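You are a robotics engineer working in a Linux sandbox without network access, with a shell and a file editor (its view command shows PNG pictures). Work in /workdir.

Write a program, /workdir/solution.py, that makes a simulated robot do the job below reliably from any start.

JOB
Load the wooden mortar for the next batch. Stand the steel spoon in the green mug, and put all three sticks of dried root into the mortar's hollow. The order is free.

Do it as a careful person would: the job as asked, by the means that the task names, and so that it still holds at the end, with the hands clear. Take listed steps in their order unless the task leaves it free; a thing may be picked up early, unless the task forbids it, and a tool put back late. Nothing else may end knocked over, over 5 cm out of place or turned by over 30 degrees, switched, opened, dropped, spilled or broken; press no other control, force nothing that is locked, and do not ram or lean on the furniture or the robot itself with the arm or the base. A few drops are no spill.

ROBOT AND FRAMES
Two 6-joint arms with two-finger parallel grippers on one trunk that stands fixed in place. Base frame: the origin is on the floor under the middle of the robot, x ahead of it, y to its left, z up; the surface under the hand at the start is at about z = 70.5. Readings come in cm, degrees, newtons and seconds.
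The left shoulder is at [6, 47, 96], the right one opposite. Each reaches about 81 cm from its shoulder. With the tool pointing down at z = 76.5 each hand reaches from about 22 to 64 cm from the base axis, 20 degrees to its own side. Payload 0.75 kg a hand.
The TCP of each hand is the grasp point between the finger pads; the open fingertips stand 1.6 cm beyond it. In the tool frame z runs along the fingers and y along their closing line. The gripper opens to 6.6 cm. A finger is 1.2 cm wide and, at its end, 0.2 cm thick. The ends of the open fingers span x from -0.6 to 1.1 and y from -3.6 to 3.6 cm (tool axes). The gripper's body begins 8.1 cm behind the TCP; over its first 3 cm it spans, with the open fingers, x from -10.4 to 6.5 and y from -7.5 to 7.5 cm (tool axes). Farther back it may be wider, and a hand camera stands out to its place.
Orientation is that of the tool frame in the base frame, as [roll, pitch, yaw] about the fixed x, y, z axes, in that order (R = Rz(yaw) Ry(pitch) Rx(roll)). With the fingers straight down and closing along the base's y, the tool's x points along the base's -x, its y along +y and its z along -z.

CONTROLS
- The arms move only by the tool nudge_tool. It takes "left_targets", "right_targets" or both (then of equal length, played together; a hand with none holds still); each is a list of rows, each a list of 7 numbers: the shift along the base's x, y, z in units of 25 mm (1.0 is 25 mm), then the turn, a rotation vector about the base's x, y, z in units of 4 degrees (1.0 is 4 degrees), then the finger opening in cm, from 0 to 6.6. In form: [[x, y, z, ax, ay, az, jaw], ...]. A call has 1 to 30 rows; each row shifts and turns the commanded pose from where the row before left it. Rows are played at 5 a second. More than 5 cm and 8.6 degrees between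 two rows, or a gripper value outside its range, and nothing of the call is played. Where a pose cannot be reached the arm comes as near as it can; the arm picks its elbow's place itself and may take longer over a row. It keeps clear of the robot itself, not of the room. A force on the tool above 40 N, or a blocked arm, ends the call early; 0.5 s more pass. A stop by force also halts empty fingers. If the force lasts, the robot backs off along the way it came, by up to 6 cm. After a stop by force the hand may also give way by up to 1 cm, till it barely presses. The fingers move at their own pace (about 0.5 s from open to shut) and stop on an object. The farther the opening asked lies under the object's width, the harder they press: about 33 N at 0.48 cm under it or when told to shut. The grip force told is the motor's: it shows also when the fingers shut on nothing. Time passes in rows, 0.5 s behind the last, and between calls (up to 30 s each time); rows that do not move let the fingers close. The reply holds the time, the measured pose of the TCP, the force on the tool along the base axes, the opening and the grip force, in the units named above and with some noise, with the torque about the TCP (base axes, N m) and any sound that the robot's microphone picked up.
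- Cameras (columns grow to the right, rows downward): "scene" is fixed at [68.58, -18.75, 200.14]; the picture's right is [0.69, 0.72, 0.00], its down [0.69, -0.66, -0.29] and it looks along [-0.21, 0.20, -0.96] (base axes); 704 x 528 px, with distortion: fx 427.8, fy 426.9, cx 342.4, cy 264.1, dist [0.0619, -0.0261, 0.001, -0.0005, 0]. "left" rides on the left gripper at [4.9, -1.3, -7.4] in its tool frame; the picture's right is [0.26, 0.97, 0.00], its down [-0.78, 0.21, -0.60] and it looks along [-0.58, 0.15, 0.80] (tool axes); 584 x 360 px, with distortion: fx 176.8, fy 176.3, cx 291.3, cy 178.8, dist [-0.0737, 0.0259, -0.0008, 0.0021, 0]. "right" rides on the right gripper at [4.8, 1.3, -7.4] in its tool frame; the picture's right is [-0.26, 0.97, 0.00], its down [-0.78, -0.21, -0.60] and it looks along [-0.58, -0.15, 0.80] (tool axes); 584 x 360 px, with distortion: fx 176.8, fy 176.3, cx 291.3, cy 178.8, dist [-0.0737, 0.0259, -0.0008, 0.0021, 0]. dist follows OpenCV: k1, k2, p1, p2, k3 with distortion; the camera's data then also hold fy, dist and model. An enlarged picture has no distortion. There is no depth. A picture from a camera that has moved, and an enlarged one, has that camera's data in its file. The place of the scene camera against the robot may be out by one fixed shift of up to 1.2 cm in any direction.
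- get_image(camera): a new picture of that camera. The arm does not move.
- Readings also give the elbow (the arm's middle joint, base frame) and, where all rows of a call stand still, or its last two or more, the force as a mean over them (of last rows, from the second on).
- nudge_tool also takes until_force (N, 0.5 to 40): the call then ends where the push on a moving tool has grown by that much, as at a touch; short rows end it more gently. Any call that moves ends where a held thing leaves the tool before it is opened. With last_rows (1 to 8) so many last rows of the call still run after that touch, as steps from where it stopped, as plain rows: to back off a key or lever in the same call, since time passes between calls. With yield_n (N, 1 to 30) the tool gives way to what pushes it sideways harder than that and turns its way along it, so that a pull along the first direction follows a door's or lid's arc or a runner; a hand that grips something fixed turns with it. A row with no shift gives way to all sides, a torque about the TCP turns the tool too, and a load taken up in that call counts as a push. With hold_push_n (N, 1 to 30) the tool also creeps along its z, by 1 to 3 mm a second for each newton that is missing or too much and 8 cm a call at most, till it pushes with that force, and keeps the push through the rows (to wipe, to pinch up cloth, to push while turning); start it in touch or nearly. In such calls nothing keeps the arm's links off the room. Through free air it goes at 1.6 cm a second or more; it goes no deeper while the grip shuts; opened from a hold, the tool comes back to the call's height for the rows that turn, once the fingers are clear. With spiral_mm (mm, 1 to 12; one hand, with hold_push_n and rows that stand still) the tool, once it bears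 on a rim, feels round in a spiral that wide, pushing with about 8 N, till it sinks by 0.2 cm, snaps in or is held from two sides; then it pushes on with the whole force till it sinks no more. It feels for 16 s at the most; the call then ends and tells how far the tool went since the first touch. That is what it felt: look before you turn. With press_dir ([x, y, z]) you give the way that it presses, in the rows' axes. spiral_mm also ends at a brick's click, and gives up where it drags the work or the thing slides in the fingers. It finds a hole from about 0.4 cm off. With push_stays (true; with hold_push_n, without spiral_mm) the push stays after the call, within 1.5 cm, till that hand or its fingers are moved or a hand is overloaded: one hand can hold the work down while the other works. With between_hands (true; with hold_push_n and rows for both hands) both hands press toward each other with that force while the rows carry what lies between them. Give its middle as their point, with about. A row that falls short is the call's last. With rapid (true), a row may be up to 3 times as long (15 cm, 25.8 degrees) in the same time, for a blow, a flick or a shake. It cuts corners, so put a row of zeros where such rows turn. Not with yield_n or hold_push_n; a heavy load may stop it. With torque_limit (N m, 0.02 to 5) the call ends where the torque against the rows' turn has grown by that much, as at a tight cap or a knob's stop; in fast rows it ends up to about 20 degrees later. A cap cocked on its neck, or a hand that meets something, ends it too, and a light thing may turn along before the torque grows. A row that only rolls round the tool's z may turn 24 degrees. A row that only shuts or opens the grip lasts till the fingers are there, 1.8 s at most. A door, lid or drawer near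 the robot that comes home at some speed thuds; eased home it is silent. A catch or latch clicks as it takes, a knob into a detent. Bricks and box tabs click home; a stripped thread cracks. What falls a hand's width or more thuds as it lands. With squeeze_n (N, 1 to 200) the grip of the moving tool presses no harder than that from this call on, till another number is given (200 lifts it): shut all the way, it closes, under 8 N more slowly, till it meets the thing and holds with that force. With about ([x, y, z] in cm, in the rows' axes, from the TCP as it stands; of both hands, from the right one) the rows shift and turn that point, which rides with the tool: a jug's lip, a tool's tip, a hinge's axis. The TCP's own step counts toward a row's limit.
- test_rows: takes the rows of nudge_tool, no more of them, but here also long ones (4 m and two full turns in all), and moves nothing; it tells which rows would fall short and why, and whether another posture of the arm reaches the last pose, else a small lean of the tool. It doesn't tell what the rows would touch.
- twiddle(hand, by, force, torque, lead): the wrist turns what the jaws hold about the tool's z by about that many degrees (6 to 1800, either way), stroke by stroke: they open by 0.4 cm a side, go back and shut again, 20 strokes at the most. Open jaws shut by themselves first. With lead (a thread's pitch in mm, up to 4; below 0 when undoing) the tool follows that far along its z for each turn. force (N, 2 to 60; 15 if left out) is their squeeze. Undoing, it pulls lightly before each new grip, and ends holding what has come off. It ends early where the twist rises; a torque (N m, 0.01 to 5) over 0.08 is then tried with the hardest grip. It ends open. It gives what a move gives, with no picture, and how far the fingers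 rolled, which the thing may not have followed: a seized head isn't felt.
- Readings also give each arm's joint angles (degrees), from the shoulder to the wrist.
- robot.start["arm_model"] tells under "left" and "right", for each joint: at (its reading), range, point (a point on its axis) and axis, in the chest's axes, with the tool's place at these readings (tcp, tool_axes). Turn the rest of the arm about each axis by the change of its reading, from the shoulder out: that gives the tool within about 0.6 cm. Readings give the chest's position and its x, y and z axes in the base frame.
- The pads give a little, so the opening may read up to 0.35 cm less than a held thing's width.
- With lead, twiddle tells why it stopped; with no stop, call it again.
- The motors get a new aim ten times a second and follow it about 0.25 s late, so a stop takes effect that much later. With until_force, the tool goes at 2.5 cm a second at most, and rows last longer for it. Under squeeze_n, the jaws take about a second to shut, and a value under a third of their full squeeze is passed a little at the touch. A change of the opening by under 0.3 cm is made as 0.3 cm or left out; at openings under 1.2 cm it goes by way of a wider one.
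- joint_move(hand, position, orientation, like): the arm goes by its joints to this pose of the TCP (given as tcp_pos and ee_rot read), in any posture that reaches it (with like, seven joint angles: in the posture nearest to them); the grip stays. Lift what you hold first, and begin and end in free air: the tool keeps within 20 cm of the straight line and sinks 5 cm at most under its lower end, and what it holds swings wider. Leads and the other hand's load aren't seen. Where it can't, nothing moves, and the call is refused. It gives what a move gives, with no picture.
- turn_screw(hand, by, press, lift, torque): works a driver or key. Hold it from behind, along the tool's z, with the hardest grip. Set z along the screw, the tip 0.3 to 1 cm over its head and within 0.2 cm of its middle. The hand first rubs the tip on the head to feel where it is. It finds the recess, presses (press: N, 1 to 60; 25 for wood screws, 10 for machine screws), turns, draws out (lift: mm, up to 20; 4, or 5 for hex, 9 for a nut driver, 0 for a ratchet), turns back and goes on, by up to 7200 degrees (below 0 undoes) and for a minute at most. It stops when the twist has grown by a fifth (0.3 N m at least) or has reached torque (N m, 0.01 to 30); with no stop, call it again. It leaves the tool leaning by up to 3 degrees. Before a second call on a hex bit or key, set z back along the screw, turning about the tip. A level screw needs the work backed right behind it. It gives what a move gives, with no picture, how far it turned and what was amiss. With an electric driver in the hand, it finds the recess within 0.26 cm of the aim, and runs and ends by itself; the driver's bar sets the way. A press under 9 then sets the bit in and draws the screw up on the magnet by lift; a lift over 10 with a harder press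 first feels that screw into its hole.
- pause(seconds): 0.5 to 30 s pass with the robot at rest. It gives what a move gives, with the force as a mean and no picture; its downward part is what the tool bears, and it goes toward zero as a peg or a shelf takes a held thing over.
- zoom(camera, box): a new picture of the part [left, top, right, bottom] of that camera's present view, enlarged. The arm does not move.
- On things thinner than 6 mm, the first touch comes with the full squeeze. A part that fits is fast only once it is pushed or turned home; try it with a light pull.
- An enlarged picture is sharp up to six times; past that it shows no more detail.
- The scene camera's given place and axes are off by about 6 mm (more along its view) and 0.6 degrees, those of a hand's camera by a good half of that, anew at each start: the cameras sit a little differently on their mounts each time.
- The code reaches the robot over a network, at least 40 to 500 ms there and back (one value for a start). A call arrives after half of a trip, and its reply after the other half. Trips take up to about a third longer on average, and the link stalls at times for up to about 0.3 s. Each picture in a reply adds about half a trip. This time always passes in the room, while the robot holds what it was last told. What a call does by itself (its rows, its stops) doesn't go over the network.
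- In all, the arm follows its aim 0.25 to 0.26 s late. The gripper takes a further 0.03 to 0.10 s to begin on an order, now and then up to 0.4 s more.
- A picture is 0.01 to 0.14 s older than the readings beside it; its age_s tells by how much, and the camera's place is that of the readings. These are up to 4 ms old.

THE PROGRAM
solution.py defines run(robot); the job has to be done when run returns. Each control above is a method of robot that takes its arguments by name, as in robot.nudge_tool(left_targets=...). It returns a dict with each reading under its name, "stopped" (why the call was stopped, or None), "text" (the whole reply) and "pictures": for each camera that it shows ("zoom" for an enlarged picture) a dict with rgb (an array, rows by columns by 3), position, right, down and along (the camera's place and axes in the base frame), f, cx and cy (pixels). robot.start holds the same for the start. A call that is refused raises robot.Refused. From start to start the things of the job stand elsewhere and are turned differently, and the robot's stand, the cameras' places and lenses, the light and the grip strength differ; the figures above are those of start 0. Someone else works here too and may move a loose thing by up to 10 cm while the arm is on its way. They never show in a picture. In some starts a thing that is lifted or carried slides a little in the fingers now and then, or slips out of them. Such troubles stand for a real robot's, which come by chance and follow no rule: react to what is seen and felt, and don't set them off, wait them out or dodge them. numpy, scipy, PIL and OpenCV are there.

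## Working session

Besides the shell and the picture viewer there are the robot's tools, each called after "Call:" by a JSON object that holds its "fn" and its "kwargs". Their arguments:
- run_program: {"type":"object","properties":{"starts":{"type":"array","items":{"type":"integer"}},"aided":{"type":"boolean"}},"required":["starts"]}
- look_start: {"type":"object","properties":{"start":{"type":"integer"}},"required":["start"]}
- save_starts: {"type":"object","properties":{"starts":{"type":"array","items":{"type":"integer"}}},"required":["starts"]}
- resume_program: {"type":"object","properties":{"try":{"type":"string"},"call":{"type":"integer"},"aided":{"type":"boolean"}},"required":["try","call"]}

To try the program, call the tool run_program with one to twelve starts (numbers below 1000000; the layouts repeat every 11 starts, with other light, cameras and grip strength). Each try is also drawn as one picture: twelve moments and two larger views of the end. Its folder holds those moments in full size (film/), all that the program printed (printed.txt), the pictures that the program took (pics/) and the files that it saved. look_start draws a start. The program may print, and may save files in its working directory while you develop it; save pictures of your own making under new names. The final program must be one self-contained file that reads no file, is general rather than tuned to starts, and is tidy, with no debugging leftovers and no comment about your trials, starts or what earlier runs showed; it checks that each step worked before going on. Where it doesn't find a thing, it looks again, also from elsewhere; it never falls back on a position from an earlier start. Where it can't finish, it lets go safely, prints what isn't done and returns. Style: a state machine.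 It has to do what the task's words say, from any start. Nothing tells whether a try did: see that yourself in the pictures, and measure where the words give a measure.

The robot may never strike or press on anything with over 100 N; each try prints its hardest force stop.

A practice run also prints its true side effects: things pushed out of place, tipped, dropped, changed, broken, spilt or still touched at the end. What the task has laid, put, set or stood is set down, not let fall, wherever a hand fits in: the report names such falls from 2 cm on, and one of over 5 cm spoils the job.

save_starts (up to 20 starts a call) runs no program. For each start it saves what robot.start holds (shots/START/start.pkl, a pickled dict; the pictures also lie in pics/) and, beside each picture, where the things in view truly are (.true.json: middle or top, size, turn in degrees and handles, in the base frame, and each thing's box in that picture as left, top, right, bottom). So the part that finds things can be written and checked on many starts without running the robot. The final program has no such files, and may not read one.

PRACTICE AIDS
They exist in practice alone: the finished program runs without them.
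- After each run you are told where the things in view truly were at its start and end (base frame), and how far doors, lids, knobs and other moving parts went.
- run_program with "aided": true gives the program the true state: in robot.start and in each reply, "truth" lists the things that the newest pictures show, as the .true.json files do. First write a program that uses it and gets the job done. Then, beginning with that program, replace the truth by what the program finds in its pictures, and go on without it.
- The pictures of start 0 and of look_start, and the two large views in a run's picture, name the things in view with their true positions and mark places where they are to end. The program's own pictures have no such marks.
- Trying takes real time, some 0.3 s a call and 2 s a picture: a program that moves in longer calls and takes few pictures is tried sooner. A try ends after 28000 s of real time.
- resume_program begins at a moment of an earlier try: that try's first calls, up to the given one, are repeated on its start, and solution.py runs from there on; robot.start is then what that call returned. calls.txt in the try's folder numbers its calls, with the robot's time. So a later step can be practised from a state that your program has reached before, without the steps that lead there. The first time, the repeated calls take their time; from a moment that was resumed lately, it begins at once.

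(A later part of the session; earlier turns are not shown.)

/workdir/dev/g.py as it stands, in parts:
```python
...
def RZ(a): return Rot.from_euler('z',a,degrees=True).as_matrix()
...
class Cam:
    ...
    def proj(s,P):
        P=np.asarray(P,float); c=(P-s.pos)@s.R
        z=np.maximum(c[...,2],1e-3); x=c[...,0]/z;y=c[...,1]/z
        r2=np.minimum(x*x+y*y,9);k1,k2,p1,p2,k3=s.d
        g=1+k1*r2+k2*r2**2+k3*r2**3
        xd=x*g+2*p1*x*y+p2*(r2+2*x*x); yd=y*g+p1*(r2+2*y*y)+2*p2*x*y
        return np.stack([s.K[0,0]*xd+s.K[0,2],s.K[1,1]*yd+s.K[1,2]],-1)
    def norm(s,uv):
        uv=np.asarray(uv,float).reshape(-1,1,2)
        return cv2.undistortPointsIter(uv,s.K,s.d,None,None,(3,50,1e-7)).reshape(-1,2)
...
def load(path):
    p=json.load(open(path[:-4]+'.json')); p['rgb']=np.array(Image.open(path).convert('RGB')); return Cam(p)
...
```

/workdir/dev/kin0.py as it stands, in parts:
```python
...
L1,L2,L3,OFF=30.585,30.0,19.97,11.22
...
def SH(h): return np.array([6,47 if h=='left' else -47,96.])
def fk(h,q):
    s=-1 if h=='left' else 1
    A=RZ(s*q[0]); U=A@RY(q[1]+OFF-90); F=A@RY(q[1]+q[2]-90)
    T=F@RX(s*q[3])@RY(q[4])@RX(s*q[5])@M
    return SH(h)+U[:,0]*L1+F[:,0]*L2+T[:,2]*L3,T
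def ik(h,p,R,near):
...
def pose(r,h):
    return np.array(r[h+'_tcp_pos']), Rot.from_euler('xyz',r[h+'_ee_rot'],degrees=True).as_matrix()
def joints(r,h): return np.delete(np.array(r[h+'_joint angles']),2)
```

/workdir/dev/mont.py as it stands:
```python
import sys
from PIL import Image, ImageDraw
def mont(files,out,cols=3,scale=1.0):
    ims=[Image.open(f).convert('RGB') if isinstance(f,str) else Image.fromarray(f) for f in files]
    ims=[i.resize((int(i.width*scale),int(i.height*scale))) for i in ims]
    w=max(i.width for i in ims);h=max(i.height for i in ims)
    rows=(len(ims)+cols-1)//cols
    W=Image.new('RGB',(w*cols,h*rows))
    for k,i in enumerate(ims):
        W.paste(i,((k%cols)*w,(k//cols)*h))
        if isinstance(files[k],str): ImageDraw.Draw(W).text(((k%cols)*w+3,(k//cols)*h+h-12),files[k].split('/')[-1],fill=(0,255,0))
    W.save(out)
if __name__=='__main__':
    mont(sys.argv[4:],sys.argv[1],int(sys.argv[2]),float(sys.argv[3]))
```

Call:
{"fn": "run_program", "kwargs": {"starts": [0,1,14], "aided": true}}

```text
start 0: the program ran to its end; ended at 157 s after 95 calls; force stops 0; side effects: none; picture: runs/003_start0/film.png
truly, at the start (base frame, cm): steel spoon middle [42.7, -24.2, 83.8], turned -102.0 degrees; mug middle [40.3, -49.7, 75.2], turned -86.0 degrees; phone stand middle [77.0, 61.4, 89.5], turned 22.0 degrees; stick of dried root middle [28.7, 18.5, 71.6], turned -77.0 degrees; wooden mortar middle [35.5, -13.0, 76.7], turned -102.0 degrees; stick of dried root middle [42.0, 19.0, 71.7], turned -90.0 degrees; stick of dried root middle [38.3, 44.4, 71.6], turned -150.0 degrees
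truly, at the end (base frame, cm): steel spoon middle [42.7, -24.2, 83.8], turned -102.0 degrees; mug middle [40.3, -49.7, 75.2], turned -86.0 degrees; phone stand middle [77.0, 61.4, 89.5], turned 22.0 degrees; stick of dried root middle [28.7, 18.5, 71.6], turned -77.0 degrees; wooden mortar middle [35.5, -13.0, 76.7], turned -102.0 degrees; stick of dried root middle [42.0, 19.0, 71.7], turned -90.0 degrees; stick of dried root middle [38.3, 44.4, 71.6], turned -150.0 degrees; blue pail middle [63.3, 40.3, 80.4], turned -90.0 degrees; flat brush middle [58.5, -47.5, 71.3], turned -62.0 degrees; bristles of the flat brush middle [64.0, -58.0, 71.3], turned to 1.3 degrees (shut -45.0, open 45.0); white dosing cup middle [68.2, 36.4, 74.1], turned -90.0 degrees
truly, parts that move: bristles of the flat brush turns from -45 (shut) to 45 (open) degrees: 1.3 at the start, 1.3 to 1.3 on the way, 1.3 at the end
one [ 0.  -0.  -0.1  0.2  0.3 -0.2]
right [ 35. -14.  92.] None [ 0.  -1.2  0.2  0.2  0.2 -0.3]
right [ 42. -14.  96.] None [ 0.2 -1.   1.4  0.2 -0.7 -0.1]
right [ 42. -24.  96.] None [ 0.1  0.9  0.1  0.3  0.2 -0.1]
right [ 36. -24. 104.] None [-0.5  1.   0.2  0.3 -0.3 -0.5]
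right [ 40. -18. 100.] None [-0.7 -0.4  0.   1.   1.1 -0.2]
right [ 40. -18. 100.] None [-0.6  0.3 -1.1  1.   1.9 -0.3]
right [ 40. -18. 100.] None [-0.5  1.  -2.1  0.6  2.9  0.1]
right [ 40. -18. 100.] None [ 0.   1.  -2.1 -0.3  2.9  0.7]
right [ 40. -18.  98.] None [-0.4  1.9 -1.2  0.8  2.2 -0.8]
right [ 40. -18.  98.] None [-0.7  1.2 -0.5  1.8  1.2 -2. ]
right [ 40. -18.  98.] None [ 0.1 -0.8  0.8 -0.4 -0.4 -0.1]
right [ 40. -18.  98.] None [ 0.4 -0.1 -0.3 -1.2  1.   0.3]
right [ 42. -10.  96.] None [-0.5 -0.7  1.2  0.9 -0.5  0. ]
right [48. -4. 98.] None [-0.5  1.9  0.1  1.3  0.5 -0.8]
right [ 40. -30. 102.] None [ 0.   1.  -0.5  0.6 -0.  -0.7]
right [ 40. -42. 102.] None [-0.3  0.9 -0.8  0.8  1.  -0.5]
right [ 40. -42.  92.] None [-0.6 -1.2 -0.4  0.9  1.1 -1. ]
right [ 44. -42.  96.] None [-0.4 -0.4 -0.1  1.3  1.1 -0.6]
right [ 44. -42.  96.] None [-0.2  1.7 -1.4 -0.3  2.7  0.4]
right [ 44. -42.  98.] None [-0.1 -1.2  0.9  0.  -0.4 -0.3]
right [ 44. -42. 100.] None [-0.6  0.3 -1.2  1.4  1.7 -1. ]
right [ 40. -40. 100.] None [-0.3  0.9 -0.7  0.7  0.8 -1.1]
left [ 34.  28. 108.] None [-0.4 -0.8  0.2  0.4  0.1 -0.2]
left [ 34.  28. 100.] None [-0.4 -0.8 -0.6  0.4  0.7 -0.2]
left [34. 28. 92.] None [-0.4 -1.4 -0.2  0.4  0.7 -0.2]
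left [36. 30. 84.] None [-0.  -1.7  0.4  0.5  0.5 -0.3]
left [42. 24. 92.] None [-0.4 -1.1  0.9  0.6 -0.3 -0.4]
left [ 42.  24. 100.] None [-0.3  1.8 -0.   0.9  0.6 -0.1]
left [40. 28. 92.] None [-0.2  1.4 -0.8  0.8  1.5 -0.5]
left [38. 30. 90.] None [-0.3  1.8 -1.4  1.2  2.5 -0.5]
left [38. 30. 92.] None [-0.4  2.  -0.9  0.5  2.4  0. ]
left [38. 30. 92.] None [ 0.1  1.9 -1.4 -0.2  2.6  0.9]
left [38. 30. 96.] None [-0.5  2.  -0.8  1.1  2.  -1.2]
left [36. 28. 96.] None [-0.   0.9 -0.2 -0.4  0.3 -0. ]
left [36. 28. 96.] None [ 0.4  0.8 -0.1 -0.8  1.   0.6]
left [ 36.  20. 100.] None [-0.3 -0.8  0.7  0.2 -0.2  0.4]
left [ 38.  10. 100.] None [-0.5 -0.2  0.1  0.9  0.4 -0.1]
left [ 38.   0. 100.] None [-0.4 -0.3  0.5  0.9  0.6 -0.5]
left [38. -6. 98.] None [-0.6 -0.4  0.1  1.4  0.4 -1. ]
left [ 40. -10.  96.] None [-0.4 -0.6  0.4  1.8  0.2 -1.9]
left [ 36.  10. 100.] None [-0.3  2.1 -0.6  0.8  0.1 -0.1]
left [ 36.  28. 100.] None [-0.   1.1 -0.4  0.4  0.4 -0.7]

start 1: the program ran to its end; ended at 181 s after 107 calls; force stops 0; side effects: none; picture: runs/003_start1/film.png
truly, at the start (base frame, cm): steel spoon middle [43.3, -22.1, 83.8], turned -133.0 degrees; mug middle [38.7, -42.8, 75.2], turned -103.0 degrees; phone stand middle [83.9, 78.5, 89.5], turned -5.0 degrees; stick of dried root middle [37.6, 25.9, 71.6], turned 129.0 degrees; wooden mortar middle [42.9, -8.7, 76.7], turned -133.0 degrees; stick of dried root middle [47.3, 28.2, 71.7], turned 61.0 degrees; stick of dried root middle [39.3, 36.9, 71.6], turned -179.0 degrees
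truly, at the end (base frame, cm): steel spoon middle [43.3, -22.1, 83.8], turned -133.0 degrees; mug middle [38.7, -42.8, 75.2], turned -103.0 degrees; phone stand middle [83.9, 78.5, 89.5], turned -5.0 degrees; stick of dried root middle [37.6, 25.9, 71.6], turned 129.0 degrees; wooden mortar middle [42.9, -8.7, 76.7], turned -133.0 degrees; stick of dried root middle [47.3, 28.2, 71.7], turned 61.0 degrees; stick of dried root middle [39.3, 36.9, 71.6], turned -179.0 degrees; blue pail middle [68.3, 45.3, 80.4], turned -90.0 degrees; flat brush middle [63.5, -42.5, 71.3], turned -62.0 degrees
truly, parts that move: bristles of the flat brush turns from -45 (shut) to 45 (open) degrees: 1.3 at the start, 1.3 to 1.3 on the way, 1.3 at the end
one [-0.3  1.3 -0.9  0.2  0.1 -0.5]
right [ 40. -18. 100.] None [-0.8 -0.3 -0.1  1.1  1.1 -0.2]
right [ 40. -18. 100.] None [-0.5  0.4 -1.2  1.2  1.6 -0.3]
right [ 40. -18. 100.] None [-0.3  0.8 -1.7  0.5  2.5  0.2]
right [ 40. -18. 100.] None [ 0.   1.2 -2.4 -0.3  3.2  0.3]
right [ 40. -18.  98.] None [-0.2  2.3 -1.9  0.3  2.7 -0.6]
right [ 40. -18.  98.] None [-0.7  1.3 -0.5  2.1  0.8 -2.1]
right [ 40. -18.  98.] None [ 0.2 -0.6  0.4 -0.6  0.   0.2]
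right [ 40. -18.  98.] None [ 0.5 -0.1 -0.3 -1.3  0.7  0.3]
right [ 42. -10.  96.] None [-0.4  0.   0.1  0.9  0.2  0.2]
right [48. -4. 98.] None [-0.4  2.2 -0.4  1.3  0.7 -1. ]
right [ 40. -30. 102.] None [-0.1  1.2 -0.7  0.6 -0.2 -0.7]
right [ 40. -42. 102.] None [ 0.1  1.1 -1.   0.7  0.9 -0.1]
right [ 40. -42.  92.] None [-0.3 -1.  -0.6  0.9  1.1 -0.8]
right [ 44. -42.  96.] None [-0.4 -0.1 -0.4  1.3  1.4 -0.9]
right [ 44. -42.  96.] None [-0.2  1.9 -1.6 -0.3  2.6  0.2]
right [ 44. -42.  98.] None [ 0.1 -0.9  0.6 -0.2 -0.1  0. ]
right [ 44. -42. 100.] None [-0.5  0.4 -1.2  1.2  1.5 -1. ]
right [ 40. -40. 100.] None [-0.1  1.1 -0.9  0.4  0.8 -0.7]
left [ 34.  28. 108.] None [-0.4 -0.8  0.4  0.2 -0.  -0.3]
left [ 34.  28. 100.] None [-0.3 -0.9 -0.2  0.2  0.6 -0.2]
left [34. 28. 92.] None [-0.3 -1.4  0.1  0.2  0.6 -0.2]
left [36. 30. 84.] None [-0.  -1.5  0.4  0.3  0.5 -0.2]
left [42. 24. 92.] None [-0.3 -0.9  1.   0.2 -0.3 -0.3]
left [ 42.  24. 100.] None [-0.4  1.4  0.2  0.9  0.5 -0.3]
left [40. 28. 92.] None [-0.3  1.2 -0.4  0.9  1.2 -0.7]
left [38. 30. 90.] None [-0.5  1.2 -0.7  1.1  1.5 -0.9]
left [38. 30. 92.] None [-0.6  1.7 -0.6  0.8  2.  -0.9]
left [38. 30. 92.] None [ 0.1  1.7 -1.1 -0.4  2.6  0.6]
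left [38. 30. 96.] None [-0.5  1.3  0.   1.   1.1 -1.3]
left [36. 28. 96.] None [ 0.2  0.6  0.1 -0.7  0.3  0.2]
left [36. 28. 96.] None [ 0.5  0.5 -0.2 -1.1  1.2  0.5]
left [ 36.  20. 100.] None [-0.3 -1.   1.   0.1 -0.5  0.4]
left [ 38.  10. 100.] None [-0.5 -0.7  1.1  0.8 -0.5 -0. ]
left [ 38.   0. 100.] None [-0.5 -0.6  1.3  0.9  0.1 -0.6]
left [38. -6. 98.] None [-0.3 -0.6  0.7  1.1 -0.  -0.7]
left [ 40. -10.  96.] None [-0.4 -0.6  0.8  1.7 -0.  -1.7]
left [ 36.  10. 100.] None [-0.2  1.5  0.2  0.6 -0.6 -0.2]
left [ 36.  28. 100.] None [-0.   1.  -0.3  0.3  0.2 -0.6]
right [ 48. -15.  98.] None [-0.4  1.7 -3.3  0.9  2.9 -0.9]
right [ 48. -15.  98.] None [-0.4  2.5 -4.5  0.9  3.7 -1.2]
right [ 48. -15.  98.] None [-0.3  2.  -0.4  1.1 -0.  -0.8]
right [ 48. -15.  98.] None [-0.2  1.7  0.2  0.8 -0.3 -0.5]

start 14: the program ran to its end; ended at 129 s after 95 calls; force stops 0; side effects: none; picture: runs/003_start14/film.png
truly, at the start (base frame, cm): steel spoon middle [51.1, 5.6, 83.8], turned 16.0 degrees; mug middle [41.3, -31.9, 75.2], turned -87.0 degrees; phone stand middle [94.8, 66.8, 89.5], turned 39.0 degrees; stick of dried root middle [44.1, 26.3, 71.6], turned -70.0 degrees; wooden mortar middle [44.4, -6.0, 76.7], turned 16.0 degrees; stick of dried root middle [50.8, 19.5, 71.7], turned 85.0 degrees; stick of dried root middle [44.7, 40.5, 71.6], turned -96.0 degrees
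truly, at the end (base frame, cm): steel spoon middle [51.1, 5.6, 83.8], turned 16.0 degrees; mug middle [41.3, -31.9, 75.2], turned -87.0 degrees; phone stand middle [94.8, 66.8, 89.5], turned 39.0 degrees; stick of dried root middle [44.1, 26.3, 71.6], turned -70.0 degrees; wooden mortar middle [44.4, -6.0, 76.7], turned 16.0 degrees; stick of dried root middle [50.8, 19.5, 71.7], turned 85.0 degrees; stick of dried root middle [44.7, 40.5, 71.6], turned -96.0 degrees; flat brush middle [68.5, -47.5, 71.3], turned -62.0 degrees; blue pail middle [73.3, 40.3, 80.4], turned -90.0 degrees
truly, parts that move: bristles of the flat brush turns from -45 (shut) to 45 (open) degrees: 1.3 at the start, 1.3 to 1.3 on the way, 1.3 at the end
one [ 0.   1.1 -0.7  0.1  0.7 -0.1]
right [ 35. -14.  92.] None [ 0.  -1.3 -0.1  0.1  0.5 -0.2]
right [ 42. -14.  96.] None [ 0.2 -1.1  1.   0.2 -0.2 -0. ]
right [ 42. -24.  96.] None [ 0.   0.9 -0.3  0.4  0.4 -0.2]
right [ 36. -24. 104.] None [-0.7  1.  -0.1  0.5  0.1 -0.7]
right [ 40. -18. 100.] None [-0.7 -0.4 -0.1  1.1  0.8 -0.5]
right [ 40. -18. 100.] None [-0.7  0.4 -1.5  1.2  2.4 -0.1]
right [ 40. -18. 100.] None [-0.4  1.3 -2.9  0.8  3.8 -0.1]
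right [ 40. -18. 100.] None [ 0.   1.3 -2.9 -0.2  4.   0.3]
right [ 40. -18.  98.] None [-0.3  2.1 -2.   0.4  3.  -0.3]
right [ 40. -18.  98.] None [-0.8  1.1 -0.9  1.9  1.4 -1.9]
right [ 40. -18.  98.] None [ 0.3 -1.   0.6 -0.7 -0.1  0.1]
right [ 40. -18.  98.] None [ 0.5 -0.2 -0.6 -1.2  1.3  0.2]
right [ 42. -10.  96.] None [-0.4 -0.1 -0.3  1.   0.7  0.3]
right [48. -4. 98.] None [-0.5  2.3 -1.1  1.5  1.1 -0.9]
right [ 40. -30. 102.] None [ 0.   0.8 -0.9  0.7  0.3 -0.6]
right [ 40. -42. 102.] None [-0.3  0.5 -0.6  1.   1.  -0.6]
right [ 40. -42.  92.] None [-0.7 -1.5 -0.8  1.2  1.5 -1.2]
right [ 44. -42.  96.] None [-0.5 -0.3 -0.6  1.4  1.9 -0.7]
right [ 44. -42.  96.] None [-0.5  1.4 -1.8 -0.1  3.3  0.1]
right [ 44. -42.  98.] None [ 0.  -1.3  0.6 -0.2  0.1 -0.2]
right [ 44. -42. 100.] None [-0.5  0.4 -1.6  1.4  2.2 -1.2]
right [ 40. -40. 100.] None [-0.3  0.6 -1.1  0.7  1.3 -0.9]
left [ 34.  28. 108.] None [-0.4 -0.7  0.3  0.4 -0.2 -0.2]
left [ 34.  28. 100.] None [-0.4 -0.9 -0.3  0.4  0.5 -0.3]
left [34. 28. 92.] None [-0.4 -1.4 -0.   0.4  0.5 -0.4]
left [36. 30. 84.] None [-0.  -1.4  0.2  0.5  0.4 -0.2]
left [42. 24. 92.] None [-0.5 -1.   0.9  0.5 -0.4 -0.5]
left [ 42.  24. 100.] None [-0.4  1.7  0.3  0.9  0.3 -0.4]
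left [40. 28. 92.] None [-0.3  1.1 -0.4  0.9  1.1 -0.5]
left [38. 30. 90.] None [-0.5  1.4 -0.7  1.1  1.7 -0.6]
left [38. 30. 92.] None [-0.5  2.  -0.8  0.6  2.4 -0.4]
left [38. 30. 92.] None [ 0.1  1.9 -1.1 -0.2  2.6  0.3]
left [38. 30. 96.] None [-0.6  1.7 -0.4  1.1  1.4 -1.4]
left [36. 28. 96.] None [-0.   0.7 -0.  -0.5  0.  -0. ]
left [36. 28. 96.] None [ 0.6  0.6 -0.1 -1.   1.   0.5]
left [ 36.  20. 100.] None [-0.3 -1.   0.9  0.  -0.3  0.1]
left [ 38.  10. 100.] None [-0.5 -0.8  1.   0.7 -0.4 -0. ]
left [ 38.   0. 100.] None [-0.4 -0.9  1.7  1.1 -0.2 -0.6]
left [38. -6. 98.] None [-0.5 -0.8  0.6  1.4  0.2 -0.9]
left [ 40. -10.  96.] None [-0.5 -0.5  0.6  2.1  0.2 -2.1]
left [ 36.  10. 100.] None [-0.4  1.7  0.   0.8 -0.4 -0.4]
left [ 36.  28. 100.] None [-0.2  1.  -0.3  0.3  0.3 -0.9]
```

```bash
cd /workdir && python3 dev/mont.py v/a.png 3 0.85 runs/003_start1/pics/*zoom.png runs/003_start0/pics/*zoom.png | head; ls runs/003_start1/pics/*zoom.png
```

```text
runs/003_start1/pics/114_zoom.png
runs/003_start1/pics/115_zoom.png
runs/003_start1/pics/116_zoom.png
runs/003_start1/pics/120_zoom.png
runs/003_start1/pics/123_zoom.png
runs/003_start1/pics/127_zoom.png
runs/003_start1/pics/130_zoom.png
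```

View /workdir/v/a.png

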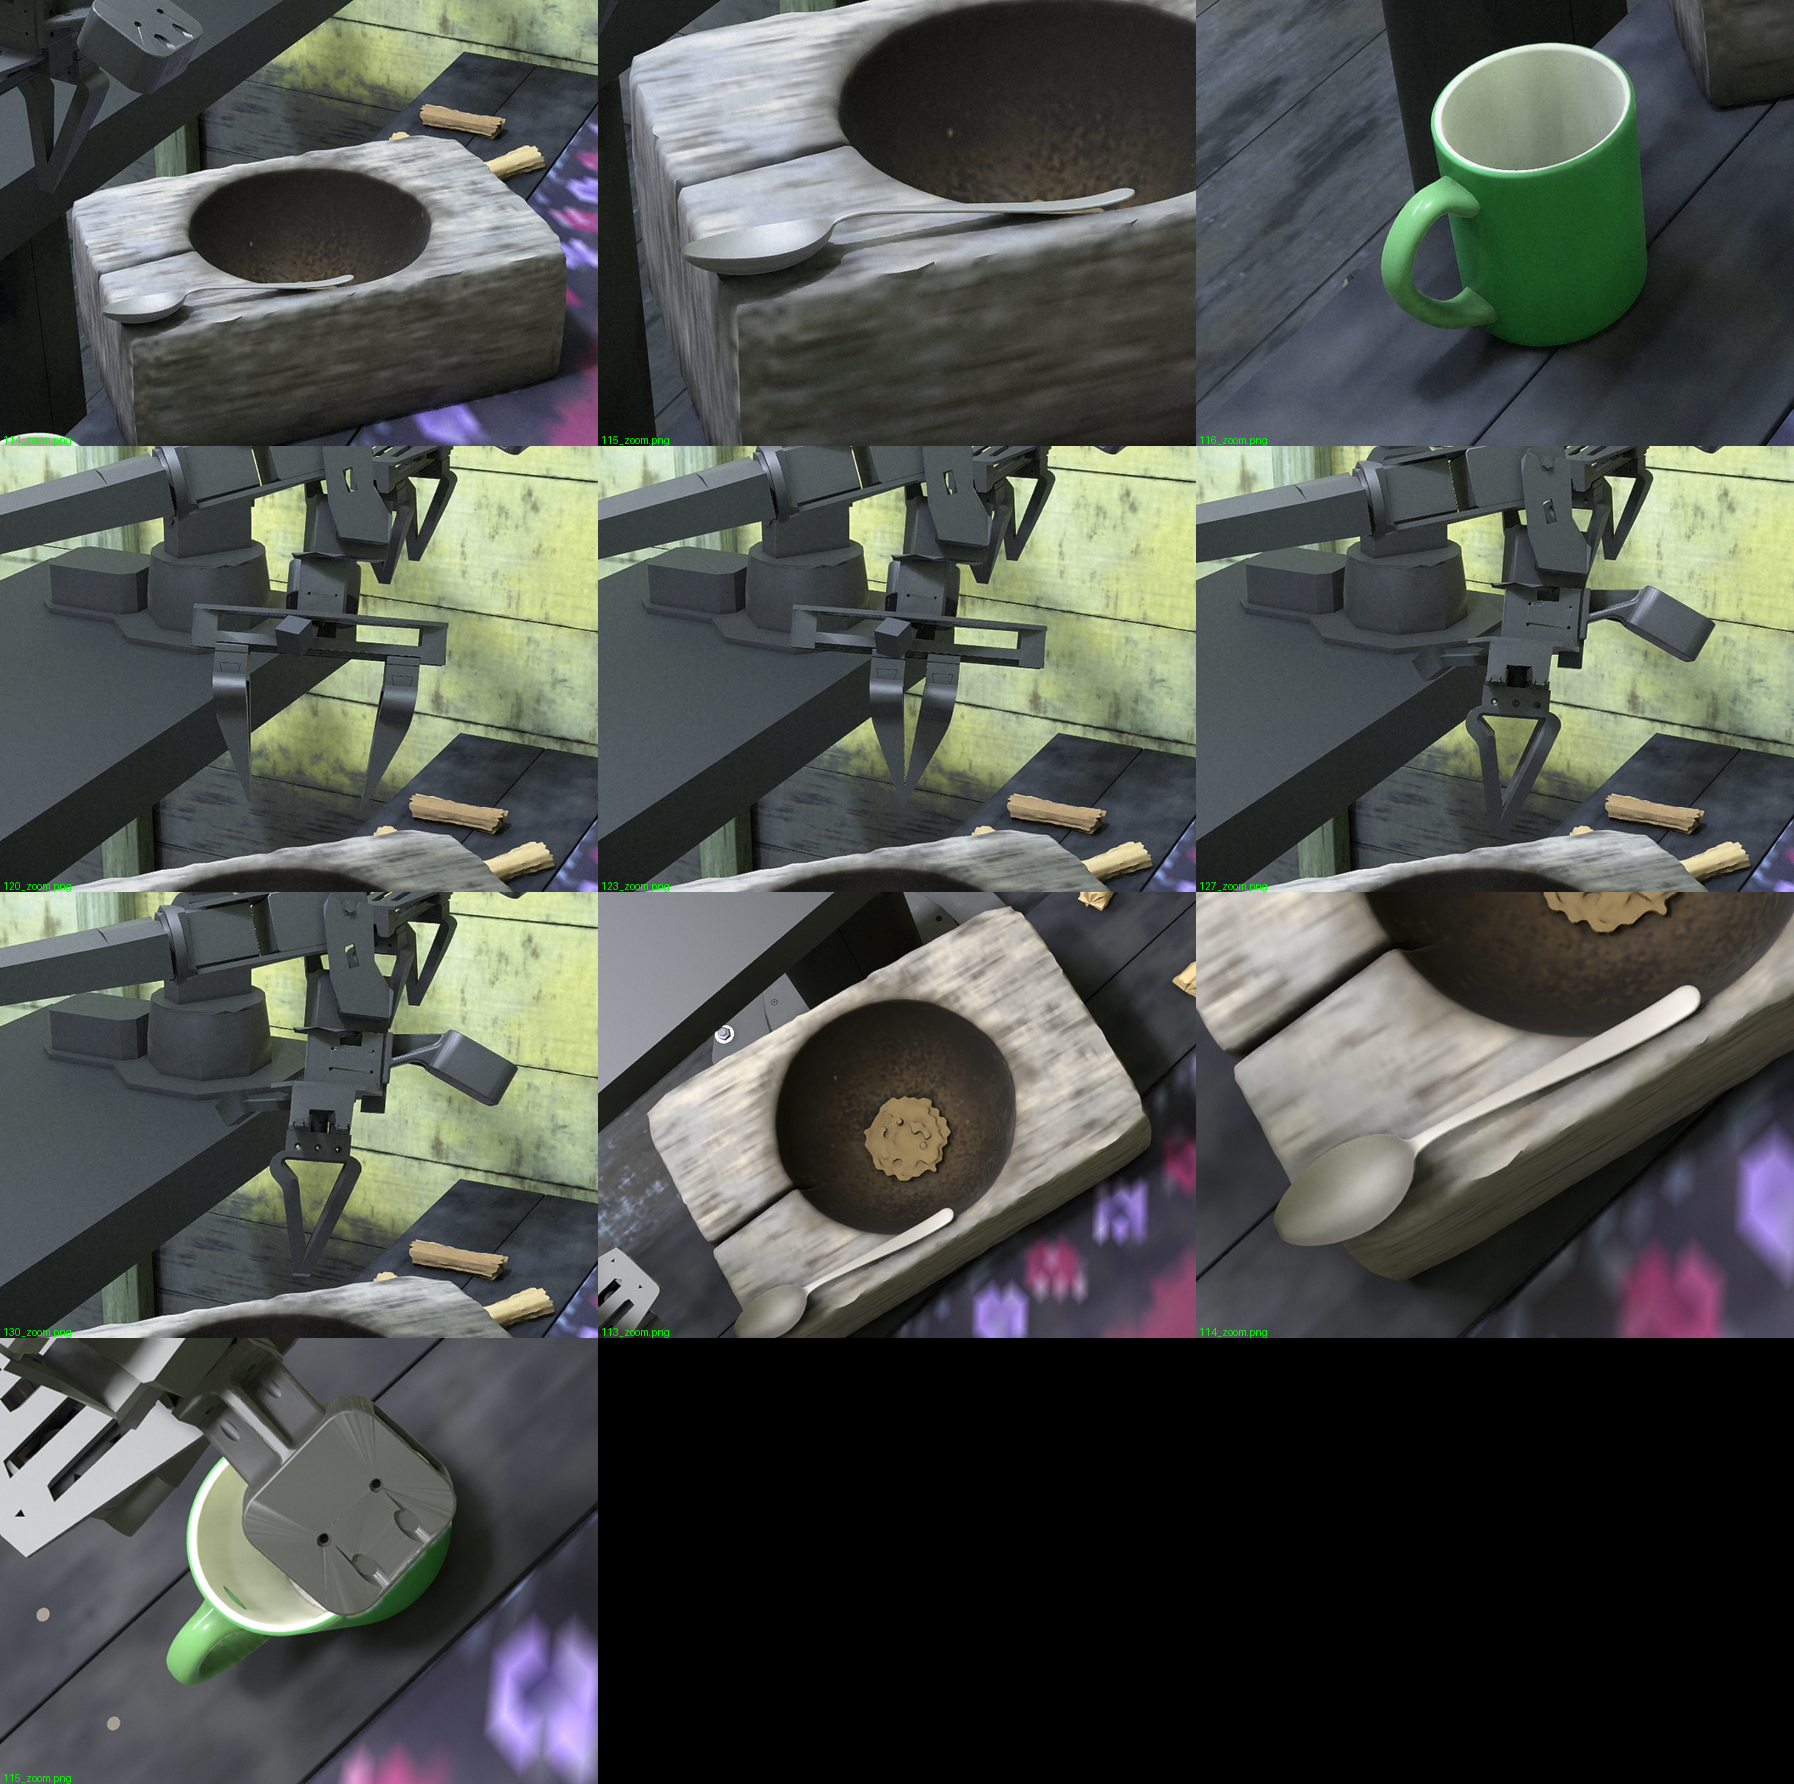

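```bash
cd /workdir && cat > dev/sfm.py <<'EOF'
import sys; sys.path.insert(0,'/workdir/dev')
from g import *
import scipy.sparse as sp, scipy.sparse.linalg as spl
def fmask(L,c):
    A=np.array([cv2.cvtColor(e['pic']['rgb'],cv2.COLOR_RGB2GRAY) for e in L if e['cam']==c]).astype(float)
    m=np.zeros((360,584),np.uint8)
    if c=='right':
        cv2.fillPoly(m,[np.array([(246,155),(225,330),(170,360),(0,360),(0,300),(35,255),(110,210),(170,200)]),np.array([(343,122),(584,122),(584,360),(470,360),(420,290)])],1)
    else:
        cv2.fillPoly(m,[np.array([(584-x,y) for x,y in [(246,155),(225,330),(170,360),(0,360),(0,300),(35,255),(110,210),(170,200)]]),np.array([(584-x,y) for x,y in [(343,122),(584,122),(584,360),(470,360),(420,290)]])],1)
    return (1-cv2.dilate(m,np.ones((13,13),np.uint8)))*255
def skew(v):
    z=np.zeros(len(v)); return np.array([[z,-v[:,2],v[:,1]],[v[:,2],z,-v[:,0]],[-v[:,1],v[:,0],z]]).transpose(2,0,1)
def run(d):
    L=[e for e in pickle.load(open(d+'/log.pkl','rb')) if e['cam'] in('left','right')]
    cams=[Cam(e['pic']) for e in L]; masks={c:fmask(L,c) for c in ('left','right')}
    sift=cv2.SIFT_create(2500,contrastThreshold=0.012); F=[]
    for e,c in zip(L,cams):
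        g=cv2.createCLAHE(2,(6,4)).apply(cv2.cvtColor(c.rgb,cv2.COLOR_RGB2GRAY))
        k,de=sift.detectAndCompute(g,masks[e['cam']]); de=np.sqrt(de/de.sum(1,keepdims=True))
        F.append((c.norm(np.array([a.pt for a in k])-0.25),de))
    par={}
    def find(a):
        while par.setdefault(a,a)!=a: a=par[a]
        return a
    bf=cv2.BFMatcher()
    for i in range(len(L)):
        for j in range(i):
            m=[a for a,b in bf.knnMatch(F[i][1],F[j][1],k=2) if a.distance<0.75*b.distance]
            if len(m)<15: continue
            a=F[i][0][[x.queryIdx for x in m]];b=F[j][0][[x.trainIdx for x in m]]
            E,ok=cv2.findEssentialMat(a,b,np.eye(3),cv2.RANSAC,0.999,1.2/177)
            if E is None or ok.sum()<12: continue
            for x,o in zip(m,ok.ravel()):
                if o: par[find((i,x.queryIdx))]=find((j,x.trainIdx))
    tr={}
    for a in list(par): tr.setdefault(find(a),[]).append(a)
    tr=[t for t in tr.values() if len(t)>=3 and len({a[0] for a in t})==len(t)]
    C=np.array([c.pos for c in cams]);R=np.array([c.R for c in cams]);C0=C.copy();R0=R.copy()
    ci=[];pi=[];uv=[];X=[]
    for t in tr:
        A=np.zeros((3,3));b=np.zeros(3)
        for i,k in t:
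            r=R[i]@np.r_[F[i][0][k],1];r/=np.linalg.norm(r);Q=np.eye(3)-np.outer(r,r);A+=Q;b+=Q@C[i]
        x=np.linalg.solve(A+1e-6*np.eye(3),b)
        if min((x-C[i])@R[i][:,2] for i,k in t)<5:
            i,k=t[0]; x=C[i]+R[i]@np.r_[F[i][0][k],1]*60
            if min((x-C[i])@R[i][:,2] for i,k in t)<5: continue
        for i,k in t: ci.append(i);pi.append(len(X));uv.append(F[i][0][k])
        X.append(x)
    ci=np.array(ci);pi=np.array(pi);uv=np.array(uv);X=np.array(X);n=len(C)
    for it,sc in enumerate([20]*4+[8]*4+[3]*5+[1]*8+[0.6]*8):
        D=X[pi]-C[ci]; c=np.einsum('nij,ni->nj',R[ci],D); c[:,2]=np.maximum(c[:,2],2)
        e=(c[:,:2]/c[:,2:]-uv)*177; en=np.linalg.norm(e,axis=1); w=1/(1+(en/sc)**2)/0.5
        J=np.zeros((len(c),2,3));J[:,0,0]=J[:,1,1]=1/c[:,2];J[:,:,2]=-c[:,:2]/c[:,2:]**2;J=J*177*w[:,None,None]@R[ci].transpose(0,2,1)
        Jf=np.concatenate([-J,J@skew(D),J],2)
        cols=np.concatenate([ci[:,None]*6+np.arange(6),6*n+pi[:,None]*3+np.arange(3)],1)
        A=sp.csr_matrix((Jf.ravel(),(np.repeat(np.arange(2*len(c)),9),np.repeat(cols,2,0).ravel())),shape=(2*len(c),6*n+3*len(X)))
        pw=np.r_[np.tile([1/.7]*3+[1/.15]*3,n),np.full(3*len(X),0.02 if it<20 else 0.003)]**2
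        pe=np.r_[np.c_[C-C0,Rot.from_matrix(R@R0.transpose(0,2,1)).as_rotvec()].ravel(),np.zeros(3*len(X))]
        s=-spl.spsolve((A.T@A+sp.diags(pw)).tocsc(),A.T@(e*w[:,None]).ravel()+pw*pe)
        cs=s[:6*n].reshape(n,6);C+=cs[:,:3];R=Rot.from_rotvec(cs[:,3:]).as_matrix()@R;X+=s[6*n:].reshape(-1,3)
    cnt=np.bincount(ci,en<1.5,n)
    print(d,len(X),'med',np.median(en),(en<1.5).mean())
    good=np.bincount(pi,en<1.5)>=4
    pickle.dump(dict(C=C,R=R,X=X[good],cnt=cnt),open(d+'/sfm.pkl','wb'))
if __name__=='__main__':
    for d in sys.argv[1:]: run(d)
EOF
time python3 dev/sfm.py runs/003_start0 runs/003_start1 runs/003_start14
cat > dev/sfm2.py <<'EOF'
import sys; sys.path.insert(0,'/workdir/dev')
from g import *; from kin0 import *
np.set_printoptions(precision=1,suppress=True,linewidth=200)
def aligned(d):
    L=[e for e in pickle.load(open(d+'/log.pkl','rb')) if e['cam'] in('left','right')]
    S=pickle.load(open(d+'/sfm.pkl','rb')); X=S['X']
    k=(X[:,0]>30)&(X[:,0]<90)&(abs(X[:,1])<60)&(abs(X[:,2]-70.5)<4)
    P=X[k]; A=np.c_[P[:,:2]-[40,0],np.ones(len(P))]; w=np.ones(len(P))
    for s in (2,1,.5,.3,.2,.2,.15,.15):
        c=np.linalg.lstsq(A*w[:,None],P[:,2]*w,rcond=None)[0]; w=1/(1+((A@c-P[:,2])/s)**2)
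    return L,S,c
if __name__=='__main__':
  for d in sys.argv[1:]:
    L,S,c=aligned(d); print('plane',np.degrees(c[:2]),c[2])
    for e,C,R,n in zip(L,S['C'],S['R'],S['cnt']):
        cam=Cam(e['pic']);h=e['cam'];p,Rt=pose(e['r'],h);q=joints(e['r'],h)
        dR=R@cam.R.T; rv=np.degrees(Rot.from_matrix(dR).as_rotvec()); az=q[0]*(1 if h=='right' else -1)
        tcp=C+dR@(p-cam.pos)
        print(h[0],int(n),p.round(),q.round(),'rot arm',RZ(-az)@rv,'tool',Rt.T@rv,'dtcp arm',RZ(-az)@(tcp-p))
EOF
python3 dev/sfm2.py runs/003_start0
```

```text
runs/003_start0 3056 med 0.20228280817182245 0.9444331088893423
runs/003_start1 3290 med 0.19178017156647315 0.948249522597072
runs/003_start14 2931 med 0.22609042650306327 0.9327062729096065
plane [-0.9  0. ] 70.48504199698965
r 635 [ 35. -14. 108.] [49. 16. 64.  0. 99. 49.] rot arm [-4.2 -0.9  3.6] tool [ 2.1 -3.7 -3.6] dtcp arm [ 0.4 -0.   0.1]
r 660 [ 35. -14. 100.] [49. 16. 80.  0. 84. 48.] rot arm [-4.2 -0.9  4.8] tool [ 2.1 -3.7 -4.8] dtcp arm [0.2 0.  0.1]
r 445 [ 35. -14.  93.] [49. 19. 90.  0. 70. 48.] rot arm [-4.  -0.9  5.9] tool [ 1.9 -3.5 -5.9] dtcp arm [0.1 0.2 0.1]
r 534 [ 42. -14.  96.] [43. 26. 72.  0. 82. 42.] rot arm [-4.2 -0.8  5. ] tool [ 2.5 -3.4 -5. ] dtcp arm [0.2 0.1 0. ]
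r 462 [ 42. -24.  95.] [33. 16. 89.  0. 76. 32.] rot arm [-4.2 -0.8  5.6] tool [ 3.2 -3.  -5.5] dtcp arm [ 0.1 -0.   0.1]
r 669 [ 36. -24. 103.] [37.  5. 90.  0. 87. 37.] rot arm [-4.3 -0.9  4.7] tool [ 3.  -3.3 -4.6] dtcp arm [ 0.3 -0.2  0.1]
r 380 [ 40. -18. 100.] [40. 17. 78.  1. 86. -5.] rot arm [-4.3 -0.8  4.7] tool [ 4.4 -0.4 -4.7] dtcp arm [ 0.2 -0.2  0. ]
r 175 [ 40. -18. 100.] [ 40.  18.  76.   1.  87. -50.] rot arm [-4.4 -0.8  4.7] tool [ 3.4  3.  -4.6] dtcp arm [ 0.2 -0.4  0. ]
r 118 [ 40. -18. 100.] [ 40.  19.  76.   1.  88. -94.] rot arm [-4.5 -0.7  4.7] tool [ 0.3  4.6 -4.5] dtcp arm [ 0.5 -0.4  0. ]
r 133 [ 40. -18. 100.] [  40.   19.   76.   -0.   88. -139.] rot arm [-4.5 -0.7  4.7] tool [-3.   3.6 -4.6] dtcp arm [ 0.7 -0.3  0.1]
r 118 [ 40. -18.  97.] [ 31.  12.  95.  25.  64. -69.] rot arm [-4.9 -1.6  4.9] tool [ 1.5  3.7 -6. ] dtcp arm [-0.2 -0.4 -0.5]
r 273 [ 40. -18.  97.] [ 39.   5. 104.   5.  48.  -9.] rot arm [-5.2 -1.   5.6] tool [ 2.6 -0.3 -7.2] dtcp arm [-0.1  0.1  0.1]
r 311 [ 40. -18.  98.] [41. 18. 82. -0. 81. 85.] rot arm [-4.3 -1.   5.1] tool [-0.7 -4.3 -5.1] dtcp arm [0.3 0.1 0. ]
r 177 [ 40. -18.  98.] [ 41.  18.  80.  -1.  82. 131.] rot arm [-4.3 -0.9  5. ] tool [-3.6 -2.6 -5. ] dtcp arm [0.5 0.  0.1]
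r 304 [ 42. -10.  96.] [ 45.  44.  43.   1. 104.   1.] rot arm [-3.8 -0.8  3.9] tool [ 4.4 -0.8 -3.2] dtcp arm [ 0.1  0.  -0.1]
r 224 [48. -4. 96.] [45. 36. 59.  1. 63.  0.] rot arm [-5.3 -0.8  4.6] tool [ 3.1 -0.8 -6.3] dtcp arm [-0.1  0.4  0. ]
r 582 [ 40. -30. 102.] [27.  5. 92.  1. 83. 26.] rot arm [-4.4 -0.9  4.9] tool [ 3.6 -2.7 -4.9] dtcp arm [ 0.1 -0.2  0.1]
r 503 [ 40. -42. 102.] [  8.  -2. 100.   1.  83.   8.] rot arm [-4.6 -0.8  5. ] tool [ 4.5 -1.4 -4.9] dtcp arm [ 0.1 -0.4  0.2]
r 403 [ 40. -42.  93.] [  8.   2. 113.   1.  64.   7.] rot arm [-4.2 -0.8  6.3] tool [ 4.  -1.3 -6.3] dtcp arm [-0.  -0.3  0.2]
r 167 [ 44. -42.  96.] [  7.   7. 100.   1.  74. -53.] rot arm [-4.6 -0.8  5.7] tool [ 3.3  3.3 -5.6] dtcp arm [ 0.1 -0.6  0.1]
r 204 [ 44. -42.  96.] [ -6.   2. 114.  33.  59. -82.] rot arm [-5.2 -1.9  5.3] tool [ 0.8  4.3 -6.3] dtcp arm [-0.5 -0.6 -0.7]
r 120 [ 44. -42.  98.] [ 7.  5. 98.  0. 76. 67.] rot arm [-4.5 -1.   5.4] tool [ 0.8 -4.5 -5.5] dtcp arm [ 0.2 -0.2  0.1]
r 103 [ 44. -42. 100.] [ 21.  12.  91. -26.  90. -66.] rot arm [-3.8  0.7  5.5] tool [ 3.3  3.9 -4.3] dtcp arm [ 0.7 -0.3  0.7]
r 548 [ 40. -40. 100.] [ 11.  -0. 102.   1.  79.  10.] rot arm [-4.5 -0.8  5.3] tool [ 4.3 -1.6 -5.2] dtcp arm [ 0.1 -0.4  0.1]
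l 465 [ 34.  28. 108.] [34. -5. 91.  0. 93. 34.] rot arm [-2.   1.8  0.5] tool [ 0.6  2.6 -0.6] dtcp arm [ 0.  -0.1  0. ]
l 536 [ 34.  28. 101.] [ 34.  -4. 104.   0.  79.  34.] rot arm [-2.   1.8  0.9] tool [ 0.6  2.6 -0.9] dtcp arm [-0.  -0.2  0.1]
l 345 [34. 28. 93.] [ 34.   1. 115.   0.  63.  34.] rot arm [-1.8  1.9  1.3] tool [ 0.5  2.5 -1.4] dtcp arm [-0.1 -0.3  0. ]
l 164 [36. 30. 85.] [ 30.  11. 120.   0.  48.  29.] rot arm [-1.6  1.9  1.7] tool [ 0.4  2.4 -1.7] dtcp arm [-0.1 -0.3  0. ]
l 338 [42. 24. 92.] [32. 16. 94.  1. 68. 32.] rot arm [-1.9  1.8  1.2] tool [ 0.6  2.5 -1.2] dtcp arm [-0.1 -0.2 -0.1]
l 340 [42. 24. 99.] [ 32.  16.  83.   1.  83. -12.] rot arm [-1.9  1.7  0.8] tool [ 2.3  1.2 -0.8] dtcp arm [-0.1 -0.1 -0.1]
l 253 [40. 28. 91.] [ 29.  12. 102.   1.  67. -16.] rot arm [-1.8  1.8  1.3] tool [ 2.2  1.2 -1.3] dtcp arm [-0.1 -0.3 -0. ]
l 161 [38. 30. 90.] [ 28.  10. 110.   1.  63. -62.] rot arm [-1.7  1.6  1.5] tool [ 2.2 -0.9 -1.4] dtcp arm [-0.2 -0.3 -0. ]
l 99 [38. 30. 91.] [  28.    8.  109.    0.   66. -107.] rot arm [-1.8  1.5  1.4] tool [ 0.9 -2.3 -1.3] dtcp arm [-0.3 -0.3 -0. ]
l 56 [38. 30. 91.] [  28.    8.  108.   -0.   67. -151.] rot arm [-2.2  1.5  1.4] tool [-1.2 -2.4 -1.2] dtcp arm [-0.3 -0.2  0.1]
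l 178 [38. 30. 95.] [ 28.   6. 104.   1.  73. -63.] rot arm [-1.8  1.6  1.2] tool [ 2.2 -1.  -1.1] dtcp arm [-0.2 -0.3 -0.1]
l 122 [36. 28. 96.] [ 32.   3. 106.  -0.  71.  77.] rot arm [-2.   2.   1.2] tool [-1.5  2.5 -1.2] dtcp arm [-0.  -0.2 -0. ]
l 108 [36. 28. 96.] [ 33.   3. 107.  -1.  72. 123.] rot arm [-2.1  2.   1.3] tool [-2.9  0.7 -1.2] dtcp arm [-0.  -0.2 -0. ]
l 555 [ 36.  20. 100.] [42.  8. 90.  0. 81. 42.] rot arm [-2.1  1.8  0.9] tool [ 0.3  2.7 -0.9] dtcp arm [-0.1 -0.1  0. ]
l 385 [ 38.  10. 100.] [49. 27. 63.  1. 90. -1.] rot arm [-2.1  1.6  0.6] tool [ 2.1  1.5 -0.6] dtcp arm [-0.1  0.   0. ]
l 334 [ 38.   0. 100.] [56. 34. 53. -1. 79.  6.] rot arm [-2.1  1.5  0.6] tool [ 1.7  1.7 -1.1] dtcp arm [-0.   0.1 -0.1]
l 185 [38. -6. 98.] [59. 34. 59. -1. 57.  4.] rot arm [-2.1  1.4  0.8] tool [ 1.3  1.5 -1.7] dtcp arm [-0.   0.3 -0.2]
l 138 [ 40. -10.  96.] [60. 37. 65. -5. 34.  8.] rot arm [-2.1  1.3  1.2] tool [ 0.6  1.5 -2.3] dtcp arm [ 0.1  0.4 -0.4]
l 360 [36. 10. 99.] [51. 26. 67.  1. 88.  1.] rot arm [-2.1  1.6  0.7] tool [ 2.1  1.6 -0.6] dtcp arm [-0.1 -0.   0. ]
l 516 [ 36.  28. 100.] [ 32.   1. 101.   0.  79.  32.] rot arm [-2.   1.8  1. ] tool [ 0.7  2.6 -0.9] dtcp arm [-0.1 -0.2 -0. ]
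real	5m12.104s
user	5m51.665s
sys	0m12.650s
```

```bash
cd /workdir && cat > dev/sfm3.py <<'EOF'
import sys; sys.path.insert(0,'/workdir/dev')
from g import *; from kin0 import *
from sfm2 import aligned
from scipy.optimize import least_squares
np.set_printoptions(precision=2,suppress=True,linewidth=200)
for d in sys.argv[1:]:
    L,S,c=aligned(d); print(d,'plane',np.degrees(c[:2]),c[2])
    E=[]
    for e,C,R,n in zip(L,S['C'],S['R'],S['cnt']):
        if n<80: continue
        cam=Cam(e['pic']);h=e['cam'];p,Rt=pose(e['r'],h);q=joints(e['r'],h)
        q=ik(h,p,Rt,q)
        E.append((h,q,Rt.T@(cam.pos-p),Rt.T@cam.R,C,R))
    mt={h:np.median([e[2] for e in E if e[0]==h],0) for h in('left','right')}
    for sag in (0,1):
      def res(x,full=False):
        G=Rot.from_rotvec(np.radians(x[:3])).as_matrix(); out=[]
        for h,q,t,Rc,C,R in E:
            y=x[7:21] if h=='left' else x[21:35]
            dq=y[:6].copy()
            p,Rt=fk(h,q); r=np.hypot(*(p-SH(h))[:2]); w=np.hypot(*(p-Rt[:,2]*20-SH(h))[:2]); el=L1*np.sin(np.radians(q[1]+OFF))
            dq[1]+=sag*y[12]*(w-45)/45; dq[2]+=sag*y[13]*(w-el-30)/30
            p,Rt=fk(h,q+dq)
            Cm=p+Rt@(t+y[6:9]); Rm=Rt@Rot.from_rotvec(np.radians(y[9:12])).as_matrix()@Rc
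            Cg=G@(C-[40,0,70.5])*(1+x[6]/100)+[40,0,70.5]+x[3:6]
            out.append(np.r_[Cg-Cm,np.degrees(Rot.from_matrix(G@R@Rm.T).as_rotvec())])
        out=np.array(out)
        if full: return out
        g=np.r_[G@[1,0,c[0]],G@[0,1,c[1]]]
        pri=np.tile([3]*6+[.3]*3+[.3]*3+[1,1],2)
        return np.r_[(out/[.1,.1,.1,.15,.15,.15]).ravel(),x[7:]/pri,np.degrees(g[[2,5]])/.1,(c[2]-70.5+x[5])/.1]
      s=least_squares(res,np.zeros(35),loss='soft_l1'); x=s.x
      print(' gauge',x[:7],'rms',np.sqrt((res(x,1)**2).mean(0)),'max',abs(res(x,1)).max(0))
      print('  L',x[7:21]);print('  R',x[21:35])
EOF
python3 dev/sfm3.py runs/003_start0 runs/003_start1 runs/003_start14
```

```text
runs/003_start0 plane [-0.87  0.  ] 70.48504199698965
 gauge [ 0.13 -0.7   0.3   0.48  0.29 -0.03  0.35] rms [0.04 0.05 0.04 0.06 0.06 0.04] max [0.09 0.17 0.1  0.15 0.18 0.15]
  L [-0.97  0.21 -0.49  1.64  1.47 -0.   -0.04 -0.07  0.04 -0.2   0.03  0.01 -0.   -0.  ]
  R [ 1.85  0.24 -0.11 -4.76 -1.64 -2.66  0.25 -0.01 -0.2  -0.1   0.06 -0.02  0.    0.  ]
 gauge [ 0.08 -0.71  0.28  0.48  0.25 -0.02  0.35] rms [0.04 0.05 0.04 0.05 0.05 0.04] max [0.09 0.16 0.11 0.16 0.15 0.15]
  L [-0.95  0.21 -0.55  1.67  1.48 -0.01 -0.04 -0.07  0.07 -0.2   0.03  0.01 -0.01 -0.41]
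  R [ 1.86  0.19 -0.06 -4.81 -1.61 -2.63  0.25 -0.01 -0.21 -0.09  0.06 -0.02  0.3   0.05]
runs/003_start1 plane [-0.14 -0.09] 70.37298499219924
 gauge [ 0.06 -0.02 -0.24 -0.17 -0.73  0.12  0.26] rms [0.03 0.03 0.04 0.04 0.06 0.04] max [0.09 0.09 0.08 0.12 0.19 0.08]
  L [ 1.57  0.4  -0.46 -2.84 -0.85  2.15  0.21 -0.23 -0.38 -0.09 -0.22 -0.01 -0.   -0.  ]
  R [-0.82  0.19 -0.28 -0.53  2.69 -0.12  0.27  0.04 -0.07  0.03 -0.09 -0.    0.    0.  ]
 gauge [ 0.07 -0.04 -0.2  -0.19 -0.7   0.13  0.27] rms [0.03 0.03 0.04 0.04 0.05 0.04] max [0.09 0.1  0.08 0.12 0.19 0.08]
  L [ 1.58  0.3  -0.38 -2.85 -0.82  2.2   0.21 -0.24 -0.36 -0.1  -0.22 -0.01  0.19 -0.17]
  R [-0.79  0.17 -0.28 -0.54  2.7  -0.11  0.27  0.04 -0.07  0.03 -0.09 -0.    0.09 -0.04]
runs/003_start14 plane [-1.34 -0.12] 70.44204134877177
 gauge [ 0.09 -1.33 -0.1   1.3  -0.11 -0.09 -0.51] rms [0.05 0.04 0.03 0.04 0.04 0.05] max [0.1  0.11 0.07 0.13 0.09 0.18]
  L [ 1.34  0.62 -0.67 -3.94 -1.95 -0.73 -0.06  0.09  0.11 -0.12  0.1   0.    0.    0.  ]
  R [ 0.32  0.46 -0.39 -1.55 -1.21  0.4  -0.03 -0.17  0.2   0.19  0.04  0.02  0.    0.  ]
 gauge [ 0.11 -1.34 -0.04  1.26 -0.06 -0.07 -0.49] rms [0.04 0.04 0.03 0.04 0.04 0.05] max [0.09 0.12 0.07 0.15 0.1  0.18]
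  L [ 1.35  0.47 -0.59 -3.94 -1.87 -0.67 -0.06  0.08  0.14 -0.14  0.09  0.    0.3  -0.46]
  R [ 0.37  0.45 -0.41 -1.54 -1.19  0.4  -0.03 -0.17  0.19  0.19  0.04  0.02  0.02 -0.05]
```

```bash
cd /workdir && python3 - <<'EOF'
import sys; sys.path.insert(0,'/workdir/dev')
from g import *; from kin0 import *; from mont import mont
L=[e for e in pickle.load(open('runs/003_start1/log.pkl','rb')) if e['cam']=='zoom'][3:]
dq=np.array([-0.82,0.19,-0.28,-0.53,2.69,-0.12])
ims=[]
for k,e in enumerate(L[:3]):
    c=Cam(e['pic']); p,R=fk('right',joints(e['r'],'right')+dq)
    ax=1 if k<2 else 0
    u,v=np.meshgrid(np.arange(-12,12,.04),np.arange(-22,4,.04))
    P=p+u[...,None]*R[:,ax]+v[...,None]*R[:,2]
    m=c.proj(P).astype(np.float32); im=cv2.remap(c.rgb,m[...,0],m[...,1],cv2.INTER_CUBIC)
    im=(255*(im/255.)**0.6).astype(np.uint8)
    for a in range(-12,13,2):
        for b in range(-22,5,2): cv2.circle(im,(int((a+12)*25),int((b+22)*25)),2 if a and b else 3,(255,0,0) if a and b else (0,255,255),-1)
    ims.append(im)
mont(ims,'v/a.png',3)
EOF
```

```text
(no output)
```

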